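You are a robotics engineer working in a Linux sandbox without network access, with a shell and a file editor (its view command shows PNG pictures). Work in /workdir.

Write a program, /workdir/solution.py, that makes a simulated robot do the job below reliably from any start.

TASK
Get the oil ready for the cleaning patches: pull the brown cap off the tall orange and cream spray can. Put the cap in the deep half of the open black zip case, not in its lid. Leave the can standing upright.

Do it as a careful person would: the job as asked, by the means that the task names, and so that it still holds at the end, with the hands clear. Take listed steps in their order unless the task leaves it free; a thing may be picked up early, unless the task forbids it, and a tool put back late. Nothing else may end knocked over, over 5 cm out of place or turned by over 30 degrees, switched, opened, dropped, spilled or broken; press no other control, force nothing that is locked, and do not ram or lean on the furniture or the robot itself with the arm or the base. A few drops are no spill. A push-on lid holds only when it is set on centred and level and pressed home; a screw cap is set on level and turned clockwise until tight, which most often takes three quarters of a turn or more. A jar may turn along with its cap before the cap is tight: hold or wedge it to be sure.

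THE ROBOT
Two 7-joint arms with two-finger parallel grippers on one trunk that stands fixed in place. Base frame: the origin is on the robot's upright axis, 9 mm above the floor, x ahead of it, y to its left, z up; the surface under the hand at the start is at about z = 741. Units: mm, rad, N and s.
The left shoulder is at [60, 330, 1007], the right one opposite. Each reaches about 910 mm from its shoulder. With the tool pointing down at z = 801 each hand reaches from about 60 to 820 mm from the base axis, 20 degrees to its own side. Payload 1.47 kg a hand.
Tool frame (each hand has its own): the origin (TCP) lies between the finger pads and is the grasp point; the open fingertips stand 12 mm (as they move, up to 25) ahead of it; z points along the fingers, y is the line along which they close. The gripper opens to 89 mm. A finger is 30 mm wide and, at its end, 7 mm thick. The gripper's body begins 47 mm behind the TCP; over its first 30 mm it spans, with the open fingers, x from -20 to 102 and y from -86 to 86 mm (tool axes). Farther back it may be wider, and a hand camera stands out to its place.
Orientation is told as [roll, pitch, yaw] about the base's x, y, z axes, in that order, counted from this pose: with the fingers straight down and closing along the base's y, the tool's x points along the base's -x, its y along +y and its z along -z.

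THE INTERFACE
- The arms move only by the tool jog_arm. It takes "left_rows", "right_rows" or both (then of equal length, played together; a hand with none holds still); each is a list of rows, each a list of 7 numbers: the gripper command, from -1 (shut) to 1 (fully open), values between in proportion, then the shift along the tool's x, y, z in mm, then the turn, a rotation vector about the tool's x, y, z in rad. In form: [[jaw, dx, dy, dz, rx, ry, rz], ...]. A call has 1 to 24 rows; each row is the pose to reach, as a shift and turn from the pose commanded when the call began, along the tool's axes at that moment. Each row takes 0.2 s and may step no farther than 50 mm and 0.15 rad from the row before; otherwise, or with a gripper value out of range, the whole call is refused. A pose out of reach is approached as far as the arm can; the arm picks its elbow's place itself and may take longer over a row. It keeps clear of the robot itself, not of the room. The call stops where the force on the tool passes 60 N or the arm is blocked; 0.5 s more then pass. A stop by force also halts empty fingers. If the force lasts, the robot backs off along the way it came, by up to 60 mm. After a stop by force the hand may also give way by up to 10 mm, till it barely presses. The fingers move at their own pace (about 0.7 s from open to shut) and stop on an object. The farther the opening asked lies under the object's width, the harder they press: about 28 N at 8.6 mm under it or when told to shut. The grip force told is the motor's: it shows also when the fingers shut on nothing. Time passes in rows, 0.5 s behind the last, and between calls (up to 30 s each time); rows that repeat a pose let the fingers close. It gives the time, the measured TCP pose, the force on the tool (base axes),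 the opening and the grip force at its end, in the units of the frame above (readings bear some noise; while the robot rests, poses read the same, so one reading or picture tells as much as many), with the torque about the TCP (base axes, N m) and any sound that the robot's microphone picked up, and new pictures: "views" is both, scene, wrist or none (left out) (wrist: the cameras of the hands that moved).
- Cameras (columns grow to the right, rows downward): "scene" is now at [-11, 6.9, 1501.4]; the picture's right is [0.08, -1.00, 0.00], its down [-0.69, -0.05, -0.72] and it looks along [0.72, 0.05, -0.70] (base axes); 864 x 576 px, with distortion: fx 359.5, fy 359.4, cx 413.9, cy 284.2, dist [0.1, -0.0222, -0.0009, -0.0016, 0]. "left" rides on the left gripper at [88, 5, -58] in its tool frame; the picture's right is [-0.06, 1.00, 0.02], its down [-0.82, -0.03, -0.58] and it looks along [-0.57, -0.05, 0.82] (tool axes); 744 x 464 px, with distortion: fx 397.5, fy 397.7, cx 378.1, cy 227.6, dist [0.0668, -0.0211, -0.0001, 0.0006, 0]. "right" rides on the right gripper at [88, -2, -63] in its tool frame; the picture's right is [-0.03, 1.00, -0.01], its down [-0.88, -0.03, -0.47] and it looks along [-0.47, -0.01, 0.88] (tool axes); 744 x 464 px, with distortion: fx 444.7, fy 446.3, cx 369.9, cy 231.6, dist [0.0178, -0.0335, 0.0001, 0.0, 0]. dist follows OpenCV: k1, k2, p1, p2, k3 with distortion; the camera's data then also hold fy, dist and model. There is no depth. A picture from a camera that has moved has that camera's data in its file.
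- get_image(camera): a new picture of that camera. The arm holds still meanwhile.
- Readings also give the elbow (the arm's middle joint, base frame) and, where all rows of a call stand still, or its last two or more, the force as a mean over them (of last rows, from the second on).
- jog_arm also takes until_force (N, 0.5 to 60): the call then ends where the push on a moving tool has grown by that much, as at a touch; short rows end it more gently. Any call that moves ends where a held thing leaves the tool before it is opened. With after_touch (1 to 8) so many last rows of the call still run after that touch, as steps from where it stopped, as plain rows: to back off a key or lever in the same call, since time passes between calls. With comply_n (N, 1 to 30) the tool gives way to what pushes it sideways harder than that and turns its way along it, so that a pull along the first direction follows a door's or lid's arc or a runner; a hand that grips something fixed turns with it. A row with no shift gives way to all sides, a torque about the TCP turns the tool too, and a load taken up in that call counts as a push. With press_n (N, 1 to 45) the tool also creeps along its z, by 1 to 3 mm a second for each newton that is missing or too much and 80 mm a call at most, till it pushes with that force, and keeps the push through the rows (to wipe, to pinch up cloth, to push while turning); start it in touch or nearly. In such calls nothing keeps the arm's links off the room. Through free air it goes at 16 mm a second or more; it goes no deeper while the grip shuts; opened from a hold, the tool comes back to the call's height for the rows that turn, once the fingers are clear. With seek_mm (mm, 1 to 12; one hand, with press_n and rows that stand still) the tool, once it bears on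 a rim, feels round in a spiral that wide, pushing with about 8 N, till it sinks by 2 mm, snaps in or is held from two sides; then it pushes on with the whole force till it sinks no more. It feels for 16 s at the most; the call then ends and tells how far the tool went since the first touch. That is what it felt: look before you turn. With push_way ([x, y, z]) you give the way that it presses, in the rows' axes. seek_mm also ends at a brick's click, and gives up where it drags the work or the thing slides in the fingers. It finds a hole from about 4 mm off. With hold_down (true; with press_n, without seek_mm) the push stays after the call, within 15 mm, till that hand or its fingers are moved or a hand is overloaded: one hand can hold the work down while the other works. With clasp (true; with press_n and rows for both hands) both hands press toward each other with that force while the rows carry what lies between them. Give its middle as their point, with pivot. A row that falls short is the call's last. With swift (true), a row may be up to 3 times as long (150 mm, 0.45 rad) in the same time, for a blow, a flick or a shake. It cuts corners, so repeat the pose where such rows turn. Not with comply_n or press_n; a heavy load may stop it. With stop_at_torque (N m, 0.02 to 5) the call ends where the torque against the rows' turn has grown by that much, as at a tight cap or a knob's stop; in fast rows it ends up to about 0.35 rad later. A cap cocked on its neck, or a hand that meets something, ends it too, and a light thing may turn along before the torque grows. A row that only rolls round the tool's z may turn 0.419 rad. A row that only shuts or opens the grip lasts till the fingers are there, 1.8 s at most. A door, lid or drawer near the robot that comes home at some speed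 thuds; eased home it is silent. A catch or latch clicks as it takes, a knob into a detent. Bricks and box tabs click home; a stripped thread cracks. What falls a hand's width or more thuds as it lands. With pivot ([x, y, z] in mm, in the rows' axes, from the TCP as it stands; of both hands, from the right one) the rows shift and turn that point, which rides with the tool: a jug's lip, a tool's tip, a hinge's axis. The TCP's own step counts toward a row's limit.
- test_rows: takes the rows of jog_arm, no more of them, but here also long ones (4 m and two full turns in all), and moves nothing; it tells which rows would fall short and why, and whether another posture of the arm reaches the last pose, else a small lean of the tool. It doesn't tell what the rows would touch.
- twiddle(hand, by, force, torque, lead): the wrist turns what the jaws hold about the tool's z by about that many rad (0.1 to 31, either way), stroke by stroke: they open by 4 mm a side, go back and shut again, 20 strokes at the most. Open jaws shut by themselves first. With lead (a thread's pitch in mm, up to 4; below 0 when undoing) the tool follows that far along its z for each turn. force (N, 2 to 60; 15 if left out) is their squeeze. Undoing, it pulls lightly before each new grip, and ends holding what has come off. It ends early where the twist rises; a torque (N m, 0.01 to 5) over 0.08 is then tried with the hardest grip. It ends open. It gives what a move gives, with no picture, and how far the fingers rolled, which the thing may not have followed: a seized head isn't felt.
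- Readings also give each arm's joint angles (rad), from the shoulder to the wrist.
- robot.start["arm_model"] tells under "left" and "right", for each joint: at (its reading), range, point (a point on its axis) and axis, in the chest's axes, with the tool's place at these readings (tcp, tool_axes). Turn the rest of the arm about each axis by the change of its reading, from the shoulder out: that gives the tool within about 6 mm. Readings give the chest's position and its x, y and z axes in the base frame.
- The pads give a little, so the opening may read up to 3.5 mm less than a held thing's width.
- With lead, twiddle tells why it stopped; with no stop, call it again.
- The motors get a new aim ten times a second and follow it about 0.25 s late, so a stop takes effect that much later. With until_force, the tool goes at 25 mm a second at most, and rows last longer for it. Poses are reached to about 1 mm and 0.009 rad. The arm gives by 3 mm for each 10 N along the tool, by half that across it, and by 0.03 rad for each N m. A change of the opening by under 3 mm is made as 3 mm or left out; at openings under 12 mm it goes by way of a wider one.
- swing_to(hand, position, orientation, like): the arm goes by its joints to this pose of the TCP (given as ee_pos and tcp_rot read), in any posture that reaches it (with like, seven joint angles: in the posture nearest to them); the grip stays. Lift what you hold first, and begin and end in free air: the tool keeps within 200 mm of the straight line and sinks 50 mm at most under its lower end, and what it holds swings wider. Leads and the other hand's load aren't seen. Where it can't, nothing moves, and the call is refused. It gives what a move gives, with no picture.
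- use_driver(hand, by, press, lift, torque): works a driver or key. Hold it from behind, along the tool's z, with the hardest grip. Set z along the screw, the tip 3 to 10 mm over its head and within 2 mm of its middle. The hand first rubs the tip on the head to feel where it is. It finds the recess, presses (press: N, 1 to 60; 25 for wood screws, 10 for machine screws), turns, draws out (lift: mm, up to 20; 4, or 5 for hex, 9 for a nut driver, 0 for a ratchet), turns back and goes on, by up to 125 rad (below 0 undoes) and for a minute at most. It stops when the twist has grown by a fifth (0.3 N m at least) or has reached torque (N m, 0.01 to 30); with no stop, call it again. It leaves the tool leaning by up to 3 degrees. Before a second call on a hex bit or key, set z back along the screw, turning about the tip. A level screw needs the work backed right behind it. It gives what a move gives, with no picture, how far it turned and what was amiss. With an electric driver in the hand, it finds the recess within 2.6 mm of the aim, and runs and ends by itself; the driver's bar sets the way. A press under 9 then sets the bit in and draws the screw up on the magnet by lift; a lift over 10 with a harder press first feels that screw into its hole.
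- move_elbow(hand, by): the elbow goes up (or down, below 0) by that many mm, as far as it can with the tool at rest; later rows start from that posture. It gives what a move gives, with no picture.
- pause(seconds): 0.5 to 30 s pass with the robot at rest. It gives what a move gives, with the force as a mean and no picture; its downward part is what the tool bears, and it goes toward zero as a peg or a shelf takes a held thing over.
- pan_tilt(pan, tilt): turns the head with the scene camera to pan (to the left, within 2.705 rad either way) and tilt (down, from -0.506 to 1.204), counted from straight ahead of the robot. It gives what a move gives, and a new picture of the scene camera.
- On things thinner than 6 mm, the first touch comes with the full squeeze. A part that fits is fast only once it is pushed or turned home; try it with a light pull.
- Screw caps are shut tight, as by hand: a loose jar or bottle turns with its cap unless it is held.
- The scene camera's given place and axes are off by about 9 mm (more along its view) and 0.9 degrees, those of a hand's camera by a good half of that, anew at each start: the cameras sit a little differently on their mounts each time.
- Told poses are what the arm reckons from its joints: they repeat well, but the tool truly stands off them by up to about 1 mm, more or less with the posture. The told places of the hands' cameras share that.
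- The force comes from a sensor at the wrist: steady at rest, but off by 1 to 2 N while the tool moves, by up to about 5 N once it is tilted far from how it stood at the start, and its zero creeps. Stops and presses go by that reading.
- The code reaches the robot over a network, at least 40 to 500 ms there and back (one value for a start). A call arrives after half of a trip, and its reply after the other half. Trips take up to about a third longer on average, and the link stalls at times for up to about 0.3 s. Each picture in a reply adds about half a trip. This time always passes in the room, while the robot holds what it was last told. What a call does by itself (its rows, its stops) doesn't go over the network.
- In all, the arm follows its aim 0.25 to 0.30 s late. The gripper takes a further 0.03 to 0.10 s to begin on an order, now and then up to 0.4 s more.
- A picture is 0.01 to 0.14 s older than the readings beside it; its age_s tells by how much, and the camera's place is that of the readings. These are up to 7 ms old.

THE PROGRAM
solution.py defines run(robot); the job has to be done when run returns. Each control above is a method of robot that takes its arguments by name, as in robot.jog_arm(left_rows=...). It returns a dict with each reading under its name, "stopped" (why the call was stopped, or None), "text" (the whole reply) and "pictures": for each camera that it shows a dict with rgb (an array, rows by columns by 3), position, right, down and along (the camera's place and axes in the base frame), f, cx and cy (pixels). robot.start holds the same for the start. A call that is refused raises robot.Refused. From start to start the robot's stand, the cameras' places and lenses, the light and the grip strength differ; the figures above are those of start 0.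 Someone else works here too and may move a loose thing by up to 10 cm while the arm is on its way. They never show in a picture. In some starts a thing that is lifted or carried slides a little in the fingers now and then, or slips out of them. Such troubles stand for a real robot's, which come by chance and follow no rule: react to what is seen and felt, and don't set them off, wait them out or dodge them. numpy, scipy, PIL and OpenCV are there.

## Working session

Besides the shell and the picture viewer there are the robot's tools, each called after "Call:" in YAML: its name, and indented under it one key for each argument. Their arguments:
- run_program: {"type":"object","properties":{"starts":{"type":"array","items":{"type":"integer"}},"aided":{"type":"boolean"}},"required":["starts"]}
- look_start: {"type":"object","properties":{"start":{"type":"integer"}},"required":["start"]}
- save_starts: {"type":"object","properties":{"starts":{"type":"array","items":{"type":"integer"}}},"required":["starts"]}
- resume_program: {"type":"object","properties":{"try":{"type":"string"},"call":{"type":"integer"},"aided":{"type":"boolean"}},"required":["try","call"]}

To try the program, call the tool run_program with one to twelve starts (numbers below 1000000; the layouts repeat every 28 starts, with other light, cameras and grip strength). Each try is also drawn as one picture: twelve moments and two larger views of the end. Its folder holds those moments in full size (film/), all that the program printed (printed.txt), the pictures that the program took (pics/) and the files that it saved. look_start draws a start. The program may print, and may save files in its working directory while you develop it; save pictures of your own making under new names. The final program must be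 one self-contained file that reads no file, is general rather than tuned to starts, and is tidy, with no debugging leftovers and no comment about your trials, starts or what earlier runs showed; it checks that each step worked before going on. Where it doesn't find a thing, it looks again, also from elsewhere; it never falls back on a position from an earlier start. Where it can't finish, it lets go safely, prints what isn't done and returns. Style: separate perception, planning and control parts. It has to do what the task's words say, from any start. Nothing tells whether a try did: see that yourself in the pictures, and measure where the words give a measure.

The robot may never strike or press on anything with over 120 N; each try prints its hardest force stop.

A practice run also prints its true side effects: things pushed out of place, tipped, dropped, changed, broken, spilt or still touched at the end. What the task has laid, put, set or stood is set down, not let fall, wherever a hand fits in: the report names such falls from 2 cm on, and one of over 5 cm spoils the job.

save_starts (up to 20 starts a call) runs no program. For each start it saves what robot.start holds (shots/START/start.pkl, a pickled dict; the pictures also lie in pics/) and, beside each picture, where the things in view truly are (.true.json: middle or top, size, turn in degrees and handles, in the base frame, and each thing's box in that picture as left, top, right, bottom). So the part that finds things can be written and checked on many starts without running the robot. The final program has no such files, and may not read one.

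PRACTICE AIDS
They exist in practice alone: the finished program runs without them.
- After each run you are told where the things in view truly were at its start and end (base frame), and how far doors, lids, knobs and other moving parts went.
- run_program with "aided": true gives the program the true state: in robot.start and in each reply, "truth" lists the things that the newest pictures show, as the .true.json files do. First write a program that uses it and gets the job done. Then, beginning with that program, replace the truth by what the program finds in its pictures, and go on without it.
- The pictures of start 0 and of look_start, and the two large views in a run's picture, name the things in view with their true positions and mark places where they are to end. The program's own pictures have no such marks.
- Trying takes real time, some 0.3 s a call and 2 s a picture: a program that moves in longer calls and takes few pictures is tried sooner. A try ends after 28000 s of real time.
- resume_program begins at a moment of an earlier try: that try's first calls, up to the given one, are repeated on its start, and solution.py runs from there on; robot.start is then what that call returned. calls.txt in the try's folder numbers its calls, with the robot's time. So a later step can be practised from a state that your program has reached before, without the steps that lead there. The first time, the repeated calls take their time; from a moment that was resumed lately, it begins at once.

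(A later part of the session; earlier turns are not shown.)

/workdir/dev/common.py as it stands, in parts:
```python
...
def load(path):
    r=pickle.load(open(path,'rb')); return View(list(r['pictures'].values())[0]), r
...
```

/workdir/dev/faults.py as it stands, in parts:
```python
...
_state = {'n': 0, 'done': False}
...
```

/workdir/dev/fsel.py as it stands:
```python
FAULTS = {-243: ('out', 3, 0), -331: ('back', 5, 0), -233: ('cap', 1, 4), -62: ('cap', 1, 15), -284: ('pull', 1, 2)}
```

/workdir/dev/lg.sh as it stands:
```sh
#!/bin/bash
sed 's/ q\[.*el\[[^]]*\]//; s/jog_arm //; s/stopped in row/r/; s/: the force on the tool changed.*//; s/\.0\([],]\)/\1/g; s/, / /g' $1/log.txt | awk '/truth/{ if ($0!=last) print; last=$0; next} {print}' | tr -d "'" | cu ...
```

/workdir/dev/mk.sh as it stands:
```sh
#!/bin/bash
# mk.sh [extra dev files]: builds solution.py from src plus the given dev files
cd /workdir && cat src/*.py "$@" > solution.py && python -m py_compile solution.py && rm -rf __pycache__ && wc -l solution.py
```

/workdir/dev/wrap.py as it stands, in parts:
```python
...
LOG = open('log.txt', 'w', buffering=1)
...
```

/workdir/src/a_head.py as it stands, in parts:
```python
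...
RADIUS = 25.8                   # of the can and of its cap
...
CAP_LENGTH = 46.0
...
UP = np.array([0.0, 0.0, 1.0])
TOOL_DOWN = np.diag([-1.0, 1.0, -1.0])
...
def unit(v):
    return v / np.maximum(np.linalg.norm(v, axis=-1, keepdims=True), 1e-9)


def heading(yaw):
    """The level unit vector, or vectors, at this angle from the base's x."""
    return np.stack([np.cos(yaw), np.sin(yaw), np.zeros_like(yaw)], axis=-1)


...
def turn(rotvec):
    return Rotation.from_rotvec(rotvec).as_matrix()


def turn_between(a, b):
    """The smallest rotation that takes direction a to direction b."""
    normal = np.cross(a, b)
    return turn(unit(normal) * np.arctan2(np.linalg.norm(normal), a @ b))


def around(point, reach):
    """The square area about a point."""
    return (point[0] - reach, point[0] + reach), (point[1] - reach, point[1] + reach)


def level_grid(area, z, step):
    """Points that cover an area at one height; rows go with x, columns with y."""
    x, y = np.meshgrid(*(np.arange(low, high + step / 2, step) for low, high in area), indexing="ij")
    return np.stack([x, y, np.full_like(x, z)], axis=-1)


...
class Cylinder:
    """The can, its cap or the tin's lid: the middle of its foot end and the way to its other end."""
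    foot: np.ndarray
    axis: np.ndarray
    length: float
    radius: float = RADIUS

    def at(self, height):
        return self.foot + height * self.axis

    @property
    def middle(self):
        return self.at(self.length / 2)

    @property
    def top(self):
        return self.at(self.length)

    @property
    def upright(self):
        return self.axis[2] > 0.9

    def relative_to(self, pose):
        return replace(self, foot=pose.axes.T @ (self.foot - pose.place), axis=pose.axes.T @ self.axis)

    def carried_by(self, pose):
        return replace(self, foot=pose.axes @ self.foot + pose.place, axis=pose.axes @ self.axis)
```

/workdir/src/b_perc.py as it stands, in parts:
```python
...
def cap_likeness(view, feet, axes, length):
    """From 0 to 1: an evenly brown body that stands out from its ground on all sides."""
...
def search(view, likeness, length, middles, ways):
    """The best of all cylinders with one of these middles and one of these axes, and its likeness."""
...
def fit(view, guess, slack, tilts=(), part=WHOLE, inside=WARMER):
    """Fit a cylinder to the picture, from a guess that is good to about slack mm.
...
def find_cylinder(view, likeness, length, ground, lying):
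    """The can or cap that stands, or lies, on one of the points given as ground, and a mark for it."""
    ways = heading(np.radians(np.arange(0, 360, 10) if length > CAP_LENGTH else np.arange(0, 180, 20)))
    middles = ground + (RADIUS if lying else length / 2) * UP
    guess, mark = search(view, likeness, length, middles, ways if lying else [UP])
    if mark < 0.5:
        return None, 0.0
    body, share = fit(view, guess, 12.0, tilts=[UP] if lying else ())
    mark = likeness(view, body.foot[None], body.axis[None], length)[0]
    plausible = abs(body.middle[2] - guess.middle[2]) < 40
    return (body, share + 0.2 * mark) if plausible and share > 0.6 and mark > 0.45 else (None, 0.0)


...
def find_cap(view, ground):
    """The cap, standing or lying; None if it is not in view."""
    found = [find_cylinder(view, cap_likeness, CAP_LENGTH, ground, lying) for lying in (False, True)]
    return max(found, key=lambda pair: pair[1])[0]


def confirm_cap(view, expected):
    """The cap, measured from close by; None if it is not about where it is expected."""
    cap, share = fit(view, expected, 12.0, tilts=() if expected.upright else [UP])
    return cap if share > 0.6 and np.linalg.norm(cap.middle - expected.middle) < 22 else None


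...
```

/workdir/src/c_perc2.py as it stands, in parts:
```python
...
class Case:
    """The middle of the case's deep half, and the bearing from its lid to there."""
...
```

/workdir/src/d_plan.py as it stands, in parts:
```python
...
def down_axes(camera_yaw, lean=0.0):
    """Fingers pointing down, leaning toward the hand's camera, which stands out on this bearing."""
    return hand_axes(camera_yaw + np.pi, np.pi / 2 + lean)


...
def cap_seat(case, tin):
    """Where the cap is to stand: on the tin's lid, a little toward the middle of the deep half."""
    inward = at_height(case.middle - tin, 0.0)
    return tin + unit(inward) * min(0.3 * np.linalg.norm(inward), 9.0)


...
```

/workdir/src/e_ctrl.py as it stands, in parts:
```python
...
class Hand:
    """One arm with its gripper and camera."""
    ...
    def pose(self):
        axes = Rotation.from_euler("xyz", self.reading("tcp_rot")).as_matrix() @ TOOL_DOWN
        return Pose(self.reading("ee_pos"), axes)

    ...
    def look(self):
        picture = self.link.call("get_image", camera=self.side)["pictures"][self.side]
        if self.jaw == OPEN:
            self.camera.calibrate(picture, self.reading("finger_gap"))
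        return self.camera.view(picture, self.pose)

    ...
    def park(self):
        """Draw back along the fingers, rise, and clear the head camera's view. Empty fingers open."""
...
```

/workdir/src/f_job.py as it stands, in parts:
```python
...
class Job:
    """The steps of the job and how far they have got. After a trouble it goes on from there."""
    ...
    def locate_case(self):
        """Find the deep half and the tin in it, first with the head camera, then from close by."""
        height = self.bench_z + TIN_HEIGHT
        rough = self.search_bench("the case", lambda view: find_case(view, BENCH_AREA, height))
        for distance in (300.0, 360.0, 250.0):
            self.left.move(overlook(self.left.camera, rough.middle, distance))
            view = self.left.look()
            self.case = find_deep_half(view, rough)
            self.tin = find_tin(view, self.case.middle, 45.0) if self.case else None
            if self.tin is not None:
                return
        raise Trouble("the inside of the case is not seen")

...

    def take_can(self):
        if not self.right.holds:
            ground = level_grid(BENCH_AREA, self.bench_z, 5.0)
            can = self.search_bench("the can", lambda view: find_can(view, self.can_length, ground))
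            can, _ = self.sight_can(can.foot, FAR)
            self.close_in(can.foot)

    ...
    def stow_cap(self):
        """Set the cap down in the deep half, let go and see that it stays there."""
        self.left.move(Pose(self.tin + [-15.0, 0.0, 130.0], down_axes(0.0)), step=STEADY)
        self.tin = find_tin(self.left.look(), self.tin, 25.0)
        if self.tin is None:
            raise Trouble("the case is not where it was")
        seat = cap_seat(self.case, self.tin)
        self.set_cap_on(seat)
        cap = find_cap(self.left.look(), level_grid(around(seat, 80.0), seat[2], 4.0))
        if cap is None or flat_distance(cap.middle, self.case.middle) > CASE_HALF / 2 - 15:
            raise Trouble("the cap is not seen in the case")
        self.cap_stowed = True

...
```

View /workdir/pics/v.png

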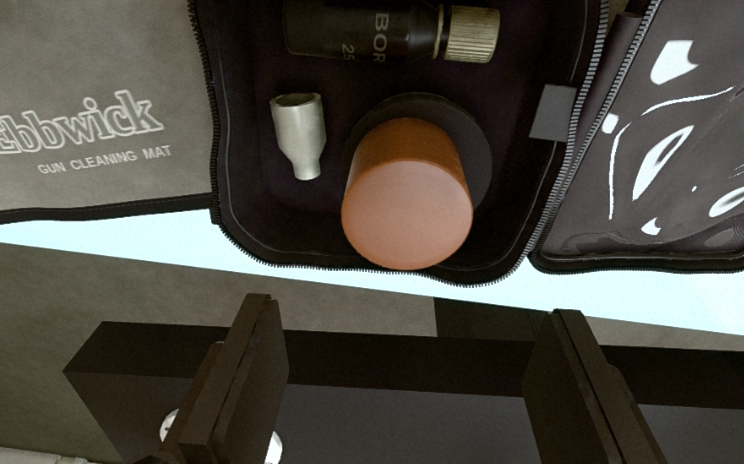

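```bash
cd /workdir && cat > dev/t10.py <<'EOF'
exec(open('/workdir/dev/common.py').read())
import re
def arr(s): return np.array([float(x) for x in s.split()])
for d in sorted(glob.glob('/workdir/runs/00[789]_*')):
    L=open(d+'/log.txt').read().split('\n')
    err=None; share=0.6; cam=None; tin=None; instow=False; case=None;n=None; first=None
    for l in L:
        m=re.match(r'(\d+) get_image\s+(\w+)',l)
        if m: n=int(m[1]); cam=m[2]
        m=re.search(r'camera_error \(\[(.*)\], ([\d.]+)',l)
        if m and cam=='left' and float(m[2])>share: err=arr(m[1]); share=float(m[2])
        m=re.search(r'find_deep_half Case\(\[(.*)\],(-?\d+)',l)
        if m: case=Case(arr(m[1]),0.)
        m=re.search(r'find_tin \[(.*)\]',l)
        if m:
            tin=arr(m[1]); first=first or n
        if '== stow_cap' in l: instow=True
        if 'find_cap' in l and instow:
            instow=False; out=[]
            for k in (n,first):
                v,r=load(f'{d}/p{k:03d}.pkl')
                ax=Rotation.from_euler('xyz',r['left_tcp_rot']).as_matrix()@TOOL_DOWN if 'left_tcp_rot' in r else down_axes(0.,0 if k==n else .3)
                v.eye=v.eye+ax@(err if err is not None else np.zeros(3))
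                seat=cap_seat(case,tin); ex=Cylinder(seat,UP,CAP_LENGTH)
                c,s=fit(v,ex,12.)
                g,mk=search(v,cap_likeness,CAP_LENGTH,level_grid(around(seat,80.),seat[2]+23,4.),[UP])
                out.append(f'share {s:.2f} d {np.linalg.norm(c.middle-ex.middle):4.1f} like {cap_likeness(v,c.foot[None],c.axis[None],CAP_LENGTH)[0]:.2f} srch {mk:.2f}')
            print(d[-11:],f'{share:.2f}',' | '.join(out),'None' in l)
EOF
python dev/t10.py
```

```text
007_start13 0.90 share 1.00 d  3.4 like 0.72 srch 0.79 | share 0.31 d  9.6 like 0.00 srch 0.06 False
007_start14 0.89 share 0.81 d  4.9 like 0.66 srch 0.69 | share 0.13 d 27.7 like 0.00 srch 0.38 False
007_start15 0.98 share 0.87 d  4.8 like 0.68 srch 0.73 | share 0.21 d 18.2 like 0.00 srch 0.24 False
008_start28 1.00 share 0.90 d  4.4 like 0.69 srch 0.81 | share 0.26 d 11.3 like 0.00 srch 0.15 False
008_start29 0.84 share 0.87 d  3.3 like 0.60 srch 0.74 | share 0.31 d 33.3 like 0.06 srch 0.31 False
008_start30 1.00 share 1.00 d  5.4 like 0.70 srch 0.81 | share 0.07 d 12.2 like 0.00 srch 0.00 False
008_start32 0.88 share 1.00 d  4.5 like 0.72 srch 0.73 | share 0.40 d 14.0 like 0.00 srch 0.28 False
008_start33 1.00 share 0.93 d  4.4 like 0.67 srch 0.76 | share 0.44 d 48.0 like 0.00 srch 0.16 False
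008_start34 0.69 share 0.99 d  3.2 like 0.63 srch 0.69 | share 0.18 d  7.0 like 0.00 srch 0.25 False
008_start35 0.68 share 0.94 d  2.6 like 0.69 srch 0.71 | share 0.22 d 16.5 like 0.00 srch 0.10 False
008_start36 0.90 share 1.00 d  4.9 like 0.68 srch 0.66 | share 0.32 d 14.6 like 0.00 srch 0.00 False
008_start37 1.00 share 0.93 d  4.5 like 0.64 srch 0.60 | share 0.28 d 45.0 like 0.00 srch 0.10 False
008_start38 1.00 share 0.87 d  3.3 like 0.73 srch 0.67 | share 0.19 d 18.8 like 0.00 srch 0.23 False
008_start39 0.94 share 0.97 d  3.3 like 0.69 srch 0.67 | share 0.28 d 32.7 like 0.00 srch 0.05 False
009_start29 0.91 share 0.85 d  4.4 like 0.64 srch 0.72 | share 0.38 d 18.4 like 0.00 srch 0.18 True
009_start29 0.91 share 0.87 d  5.5 like 0.69 srch 0.69 | share 0.38 d 18.6 like 0.00 srch 0.20 False
009_start30 1.00 share 0.00 d  0.0 like 0.00 srch 0.00 | share 0.09 d 10.1 like 0.00 srch 0.00 False
009_start30 1.00 share 1.00 d  6.3 like 0.69 srch 0.74 | share 0.09 d 10.4 like 0.00 srch 0.00 False
009_start31 0.96 share 0.99 d  4.0 like 0.79 srch 0.85 | share 0.43 d 13.4 like 0.00 srch 0.00 False
009_start32 0.90 share 0.21 d 21.6 like 0.00 srch 0.11 | share 0.40 d  5.7 like 0.00 srch 0.33 True
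009_start32 0.90 share 1.00 d  4.8 like 0.73 srch 0.79 | share 0.40 d  7.9 like 0.00 srch 0.23 False
009_start33 1.00 share 0.90 d  4.2 like 0.64 srch 0.61 | share 0.46 d 47.4 like 0.00 srch 0.13 False
```

```bash
cd /workdir && cat runs/009_start28/printed.txt; dev/lg.sh runs/009_start28 | grep -n -A60 "== move_can" | cut -c1-200 | head -70; ls runs/009_start28 | head -20
```

```text
Trouble: the right hand lost what it held
Trouble: the can is not in sight
Trouble: the can is not in sight
Trouble: the can is not in sight
Trouble: the can is not in sight
Trouble: the can is not in sight
Trouble: the can is not in sight
Trouble: the can is not in sight
Trouble: the can is not in sight
Trouble: the can is not in sight
Not done: pull the cap off the can; put the cap in the case; leave the uncapped can upright in its place.
38:== move_can
39-19 R t31.6 [897.6 -242.8 887.1] [0.01 -0.99 0.09] F[-0.3 0.6 -2.4] gap 52.6 27.6 
40-        truth [(oil can [901 -242 866] 0) (can cap [901 -243 946] 0) (tin lid [357 213 772] 0)]
41-20 get_image  right
42-     > slide 1.00 0.1s
43-21 R t33.0 [863 -246.7 888.7] [0 -1 0.1] F[-0.1 0.7 -1.9] gap 52.6 26.8 
44-        truth [(oil can [866 -246 867] 0) (can cap [866 -246 947] 0) (tin lid [357 213 772] 0)]
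45-22 get_image  right
46-        truth [(oil can [866 -246 867] 0) (can cap [867 -246 947] 0) (tin lid [357 213 772] 0)]
47-     > slide 1.00 0.1s
48-## FAULT right
49-25 R t37.7 [828.7 -249.9 888.9] [0 -1 0.1] F[0.1 0.7 0.5] gap 0.0 22.2 
50-        truth [(oil can [1006 -245 769] 92) (tin lid [357 213 772] 0)]
51-!! TROUBLE the right hand lost what it held
52-== clear_hands
53-26 L t40.9 [390.6 480.4 1090.1] [0 -0 1.94] F[0.1 -0.1 -0.1] gap 88.9 0.1 
54-        truth [(oil can [1006 -245 769] 92) (can cap [1080 -275 767] 92)]
55-27 R t42.3 [828.8 -249.7 889.1] [0 -1 0.1] F[-0.2 0.5 0] gap 64.1 0.1 
56-28 R t46.9 [350.9 -402 1080.7] [-0 -0.47 0.01] F[-0.1 0.5 -0.3] gap 64.1 0.0 
57-        truth [(oil can [1006 -245 769] 92) (tin lid [357 213 772] 0)]
58-29 R t48.9 [350 -401 1080.7] [-0 -0.47 0.01] F[-0.2 0.5 -0.2] gap 88.9 0.1 
59-== take_can
60-30 pan_tilt  
61-     > find_can None 0.2s
62-31 pan_tilt  
63-     > find_can None 0.2s
64-32 pan_tilt  
65-     > find_can None 0.2s
66-!! TROUBLE the can is not in sight
67-== clear_hands
68-== take_can
69-33 pan_tilt  
70-     > find_can None 0.2s
71-34 pan_tilt  
72-     > find_can None 0.2s
73-35 pan_tilt  
74-     > find_can None 0.2s
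75-!! TROUBLE the can is not in sight
76-== clear_hands
77-== take_can
78-36 pan_tilt  
79-     > find_can None 0.2s
80-37 pan_tilt  
81-     > find_can None 0.2s
82-38 pan_tilt  
83-     > find_can None 0.2s
84-!! TROUBLE the can is not in sight
85-== clear_hands
86-== take_can
87-39 pan_tilt  
88-     > find_can None 0.2s
89-40 pan_tilt  
90-     > find_can None 0.2s
91-41 pan_tilt  
92-     > find_can None 0.2s
93-!! TROUBLE the can is not in sight
94-== clear_hands
95-== take_can
96-42 pan_tilt  
97-     > find_can None 0.2s
98-43 pan_tilt  
calls.txt
film
film.png
log.txt
p000.pkl
p003.pkl
p004.pkl
p005.pkl
p007.pkl
p008.pkl
p010.pkl
p012.pkl
p014.pkl
p016.pkl
p020.pkl
p022.pkl
p030.pkl
p031.pkl
p032.pkl
p033.pkl
```

```bash
cd /workdir && dev/lg.sh runs/008_start31 | sed -n 28,60p | cut -c1-220; echo; dev/lg.sh runs/009_start31 | sed -n 36,62p | cut -c1-200; python - <<'EOF'
import json
for i in (3,):
    for t in json.load(open(f'/workdir/shots/{i}/pics/000_scene.true.json'))['things']:
        print({k:v for k,v in t.items() if k!='box'})
EOF
```

```text
13 get_image  right
     > fit (Cyl([ 940.6 -217.3  748.3],[  0   0 100]) 0.89) 0.1s
14 R t28.4 [940.1 -216.2 844.6] [0 -1 0.13] F[-0.8 0 0.5] gap 88.8 0.0 
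        truth [(oil can [935 -218 819] 2) (can cap [937 -217 899] 2) (tin lid [407 260 771] 0)]
15 get_image  right
        truth [(oil can [935 -218 819] 2) (can cap [937 -218 899] 2) (tin lid [407 260 771] 0)]
     > fit (Cyl([ 938.2 -218.6  748.3],[  0   0 100]) 0.84) 0.1s
16 R t29.7 [938.7 -220.2 841.4] [-0 -1 0.12] F[-0.7 -0.9 0.5] gap 88.8 0.0 
17 R t31.7 [938.2 -220.1 841.6] [-0 -1 0.12] F[-0.6 -0.9 0] gap 52.5 22.0 
        truth [(oil can [935 -219 819] 2) (can cap [937 -219 899] 2) (tin lid [407 260 771] 0)]
== stand_can
18 R t33.6 [938.4 -219.1 913.2] [0 -0.99 0.13] F[-1.3 0 -0.6] gap 52.0 20.2 
        truth [(oil can [928 -219 821] 2) (can cap [925 -220 902] 2) (tin lid [407 260 771] 0)]
19 R t39.0 [439.4 -148.6 892.4] [-0.01 -1 1.1] F[-0.8 -4 35.7] gap 52.0 20.3 
        truth [(oil can [433 -160 815] 0) (can cap [433 -160 895] 0) (tin lid [407 260 771] 0)]
!! TROUBLE the right hand fell short of its goal
== clear_hands
20 L t42.3 [388.9 479.8 1090.1] [-0 0 1.94] F[0 -0.1 -0.4] gap 88.8 0.0 
        truth [(oil can [433 -160 814] 0) (can cap [433 -160 895] 0) (tin lid [407 260 771] 0)]
== locate_case
21 pan_tilt  
     > find_case Case([428.1 269.1 779.3],84) 0.6s
22 L t47.0 [414 264.9 991.1] [0 0.3 3.14] F[-1.8 -0.7 -0.5] gap 88.8 0.1 
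23 get_image  left
     > find_deep_half Case([429.1 274.1 779.3],76) 0.0s
     > find_tin [407.5 261.4 772.6] 0.1s
     > work_spot [ 440.  -152.   748.3] 0.0s
== take_can
== stand_can
24 R t48.6 [439.8 -151.1 899.6] [-0 -1 1.08] F[-0.4 0.4 -2] gap 52.0 19.6 
        truth [(oil can [433 -162 822] 0) (can cap [433 -162 902] 0) (tin lid [407 260 771] 0)]
!! TROUBLE the right hand fell short of its goal
== clear_hands

18 R t30.6 [930.5 -218.9 839.1] [-0 -1 0.13] F[-0.4 -0.6 0.4] gap 52.5 21.8 
        truth [(oil can [933 -217 819] 1) (can cap [933 -216 899] 1) (tin lid [407 260 771] 0)]
== move_can
19 R t32.0 [930.5 -218.3 886.4] [0 -1 0.13] F[-0.5 -0.4 -1.6] gap 52.5 21.9 
        truth [(oil can [933 -217 866] 1) (can cap [933 -216 946] 1) (tin lid [407 260 771] 0)]
20 get_image  right
     > slide -2.00 0.1s
21 R t33.6 [894.4 -223.5 886] [0.01 -0.99 0.12] F[-1.1 -0.2 -2.5] gap 52.5 21.8 
        truth [(oil can [897 -222 865] 1) (can cap [898 -222 945] 1) (tin lid [407 260 771] 0)]
22 get_image  right
        truth [(oil can [897 -222 866] 1) (can cap [898 -222 946] 1) (tin lid [407 260 771] 0)]
     > slide -3.00 0.1s
23 R t35.1 [859.5 -228.3 886.4] [-0 -0.99 0.13] F[-0.2 -0.7 -1.6] gap 52.5 21.7 
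        truth [(oil can [862 -227 866] 1) (can cap [862 -226 946] 1) (tin lid [407 260 771] 0)]
24 get_image  right
        truth [(oil can [862 -227 866] 1) (can cap [863 -226 946] 1) (tin lid [407 260 771] 0)]
     > slide -3.00 0.1s
25 R t36.8 [823.3 -232.7 886.6] [-0 -0.99 0.13] F[-0.5 -0.7 -1.6] gap 52.5 22.1 
        truth [(oil can [826 -232 866] 1) (can cap [826 -231 946] 1) (tin lid [407 260 771] 0)]
26 get_image  right
     > slide -3.00 0.1s
27 R t38.6 [788.3 -237 887] [-0 -1 0.13] F[-1.1 -0.5 -1.8] gap 52.5 22.3 
        truth [(oil can [791 -236 866] 1) (can cap [791 -235 946] 1) (tin lid [407 260 771] 0)]
28 get_image  right
     > slide -2.00 0.1s
29 R t40.4 [752.4 -241 886] [-0 -1 0.13] F[-1 -0.5 -1.7] gap 52.5 21.6 
        truth [(oil can [755 -240 865] 1) (can cap [755 -240 945] 1) (tin lid [407 260 771] 0)]
{'name': 'gun oil can', 'centre': [933.0, -218.0, 819.0], 'size': [53.0, 53.0, 148.0], 'yaw': -104.0, 'tilt': 0, 'foot_top_z': [744.0, 893.0]}
{'name': 'cleaning kit case', 'top': [431.0, 275.0, 749.0], 'size': [120.0, 114.0], 'yaw': -94.0}
{'name': 'patch tin lid', 'centre': [407.0, 260.0, 771.0], 'size': [75.0, 75.0, 9.0], 'yaw': -96.0, 'tilt': 0, 'foot_top_z': [767.0, 776.0]}
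{'name': 'kit case lid', 'centre': [421.0, 118.0, 765.0], 'handles': [[416.0, 44.0, 756.0]], 'moves': 'turns', 'axis': [1.0, -0.08, 0.06], 'pivot': [425.0, 194.0, 790.0], 'now': 189.6, 'shut_open': [0.0, 200.0]}
{'name': 'lid', 'centre': [469.0, 240.0, 761.0], 'size': [21.0, 21.0, 20.0], 'yaw': 174.0, 'tilt': 90, 'foot_top_z': [749.0, 774.0]}
{'name': 'patch tin', 'centre': [407.0, 260.0, 761.0], 'size': [68.0, 68.0, 24.0], 'yaw': -96.0, 'tilt': 0, 'foot_top_z': [749.0, 773.0]}
{'name': 'cleaning kit case', 'centre': [430.0, 271.0, 768.0], 'size': [165.0, 150.0, 47.0], 'yaw': -94.0, 'tilt': 0, 'foot_top_z': [745.0, 792.0]}
{'name': 'small oil bottle', 'centre': [471.0, 276.0, 762.0], 'size': [27.0, 27.0, 86.0], 'yaw': 174.0, 'tilt': 90, 'foot_top_z': [745.0, 779.0]}
{'name': 'muzzle guide', 'centre': [420.0, 318.0, 761.0], 'size': [25.0, 24.0, 40.0], 'yaw': -86.0, 'tilt': 90, 'foot_top_z': [749.0, 772.0]}
{'name': 'kit case zip', 'centre': [391.0, 362.0, 783.0], 'handles': [[391.0, 364.0, 775.0]], 'moves': 'slides', 'axis': [1.0, -0.08, 0.0], 'now': -0.0, 'shut_open': [0.0, 92.0]}
{'name': 'rifle trigger', 'centre': [610.0, 243.0, 778.0], 'moves': 'turns', 'axis': [-0.38, -0.11, 0.92], 'pivot': [628.0, 255.0, 787.0], 'now': -0.0, 'shut_open': [0.0, 10.0]}
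{'name': 'air rifle', 'centre': [595.0, 323.0, 782.0], 'size': [854.0, 56.0, 258.0], 'yaw': -65.0, 'tilt': 67, 'foot_top_z': [679.0, 886.0]}
{'name': 'instruction card', 'centre': [540.0, 365.0, 775.0], 'corners': [[589.0, 309.0, 805.0], [547.0, 440.0, 805.0], [490.0, 422.0, 745.0], [533.0, 291.0, 745.0]], 'top_z': 805.0, 'own_corners': [[490.0, 422.0, 745.0], [533.0, 291.0, 745.0], [589.0, 309.0, 805.0], [547.0, 440.0, 805.0]], 'lies_open': 0.78}
{'name': 'safety catch', 'centre': [679.0, 228.0, 809.0], 'handles': [[681.0, 229.0, 810.0]], 'moves': 'slides', 'axis': [0.38, 0.11, -0.92], 'now': -4.0, 'shut_open': [-4.0, 4.0]}
{'name': 'gun cleaning mat', 'centre': [637.0, 216.0, 741.0], 'corners': [[996.0, -263.0, 743.0], [612.0, 738.0, 717.0], [372.0, 735.0, 728.0], [625.0, -368.0, 743.0]], 'top_z': 759.0, 'own_corners': [[372.0, 735.0, 728.0], [625.0, -368.0, 743.0], [996.0, -263.0, 743.0], [643.0, 689.0, 725.0]], 'lies_open': 1.0}
{'name': 'scope zoom ring', 'centre': [720.0, 278.0, 828.0], 'handles': [[719.0, 278.0, 828.0]], 'moves': 'turns', 'axis': [-0.42, 0.9, -0.06], 'pivot': [719.0, 278.0, 828.0], 'now': 0.0, 'shut_open': [0.0, 90.0]}
```

```bash
cd /workdir && python - <<'EOF'
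import re
def sub(f,a,b):
    s=open(f).read(); assert s.count(a)==1,(f,a,s.count(a)); open(f,'w').write(s.replace(a,b))
A,B,F='src/a_head.py','src/b_perc.py','src/f_job.py'
sub(A,'''def turn_between(a, b):
    """The smallest rotation that takes direction a to direction b."""
    normal = np.cross(a, b)
    return turn(unit(normal) * np.arctan2(np.linalg.norm(normal), a @ b))


''','')
sub(A,'''    @property
    def top(self):
        return self.at(self.length)

''','')
sub(A,'''
    def relative_to(self, pose):
        return replace(self, foot=pose.axes.T @ (self.foot - pose.place), axis=pose.axes.T @ self.axis)

    def carried_by(self, pose):
        return replace(self, foot=pose.axes @ self.foot + pose.place, axis=pose.axes @ self.axis)
''','')
sub(B,'''    ways = heading(np.radians(np.arange(0, 360, 10) if length > CAP_LENGTH else np.arange(0, 180, 20)))
    middles = ground + (RADIUS if lying else length / 2) * UP
    guess, mark = search(view, likeness, length, middles, ways if lying else [UP])
''','''    ways = heading(np.radians(np.arange(0, 180, 20))) if lying else [UP]
    guess, mark = search(view, likeness, length, ground + (RADIUS if lying else length / 2) * UP, ways)
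''')
sub(F,'''    def take_can(self):
        if not self.right.holds:''','''    def take_can(self):
        self.left.park()
        if not self.right.holds:''')
sub(F,'''        cap = find_cap(self.left.look(), level_grid(around(seat, 80.0), seat[2], 4.0))
''','''        view = self.left.look()
        cap = (confirm_cap(view, Cylinder(seat, UP, CAP_LENGTH))
               or find_cap(view, level_grid(around(seat, 80.0), seat[2], 4.0)))
''')
EOF
grep -n "\.top\b\|turn_between\|relative_to\|carried_by" src/*.py
cat >> dev/faults.py <<'EOF'
def _kind(job):
    can = [t['centre'] for t in job.link.robot.start['truth'] if t['name'] == 'gun oil can'][0]
    return FAULTS.get(int(can[1]), (None,))[0]
_locate, _sight, _play, _stow = Job.locate_case, Job.sight_can, Hand.play, Job.stow_cap
def _locate2(job):
    _locate(job)
    if _kind(job) == 'letgo' or _kind(job) == 'case' and not _state['done']:
        _state['done'] = True; d = np.array([50., -70., 0.]); print('## FAULT case', file=LOG)
        job.tin = job.tin + d; job.case = Case(job.case.middle + d, job.case.yaw)
def _sight2(job, foot, stage):
    can, view = _sight(job, foot, stage)
    if _kind(job) == 'moved' and not _state['done']:
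        _state['done'] = True; print('## FAULT moved', file=LOG); can = replace(can, foot=can.foot + [-30., -90., 0.])
    return can, view
def _play2(hand, poses, **o):
    if _kind(hand) == 'nopull' and not _state['done'] and traceback.extract_stack()[-2].name == 'pull_cap':
        _state['done'] = True; print('## FAULT nopull', file=LOG); return 'fake'
    return _play(hand, poses, **o)
Job.locate_case, Job.sight_can, Hand.play = _locate2, _sight2, _play2
EOF
python - <<'EOF'
import json
for i in range(16):
    try: print(i,[t['centre'] for t in json.load(open(f'/workdir/shots/{i}/pics/000_scene.true.json'))['things'] if t['name']=='gun oil can'])
    except Exception as e: print(i,e)
EOF
```

```text
0 [[901.0, -243.0, 819.0]]
1 [[910.0, -331.0, 819.0]]
2 [[915.0, -233.0, 833.0]]
3 [[933.0, -218.0, 819.0]]
4 [[883.0, -62.0, 819.0]]
5 [[889.0, -284.0, 825.0]]
6 [[936.0, -269.0, 821.0]]
7 [[896.0, -152.0, 824.0]]
8 [[930.0, -255.0, 821.0]]
9 [[911.0, -215.0, 820.0]]
10 [[896.0, -185.0, 831.0]]
11 [[891.0, -142.0, 835.0]]
12 [[912.0, -274.0, 832.0]]
13 [[930.0, -232.0, 827.0]]
14 [[921.0, -320.0, 821.0]]
15 [[901.0, -262.0, 823.0]]
```

```bash
cd /workdir && cat > dev/fsel.py <<'EOF'
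FAULTS = {-243: ('out', 7, 0), -331: ('back', 5, 0), -233: ('case', 1, 0), -62: ('nopull', 1, 0), -284: ('moved', 1, 0), -269: ('letgo', 1, 0), -152: ('out', 2, 0)}
EOF
dev/mk.sh dev/wrap.py dev/faults.py dev/fsel.py
```

```text
1168 solution.py
```

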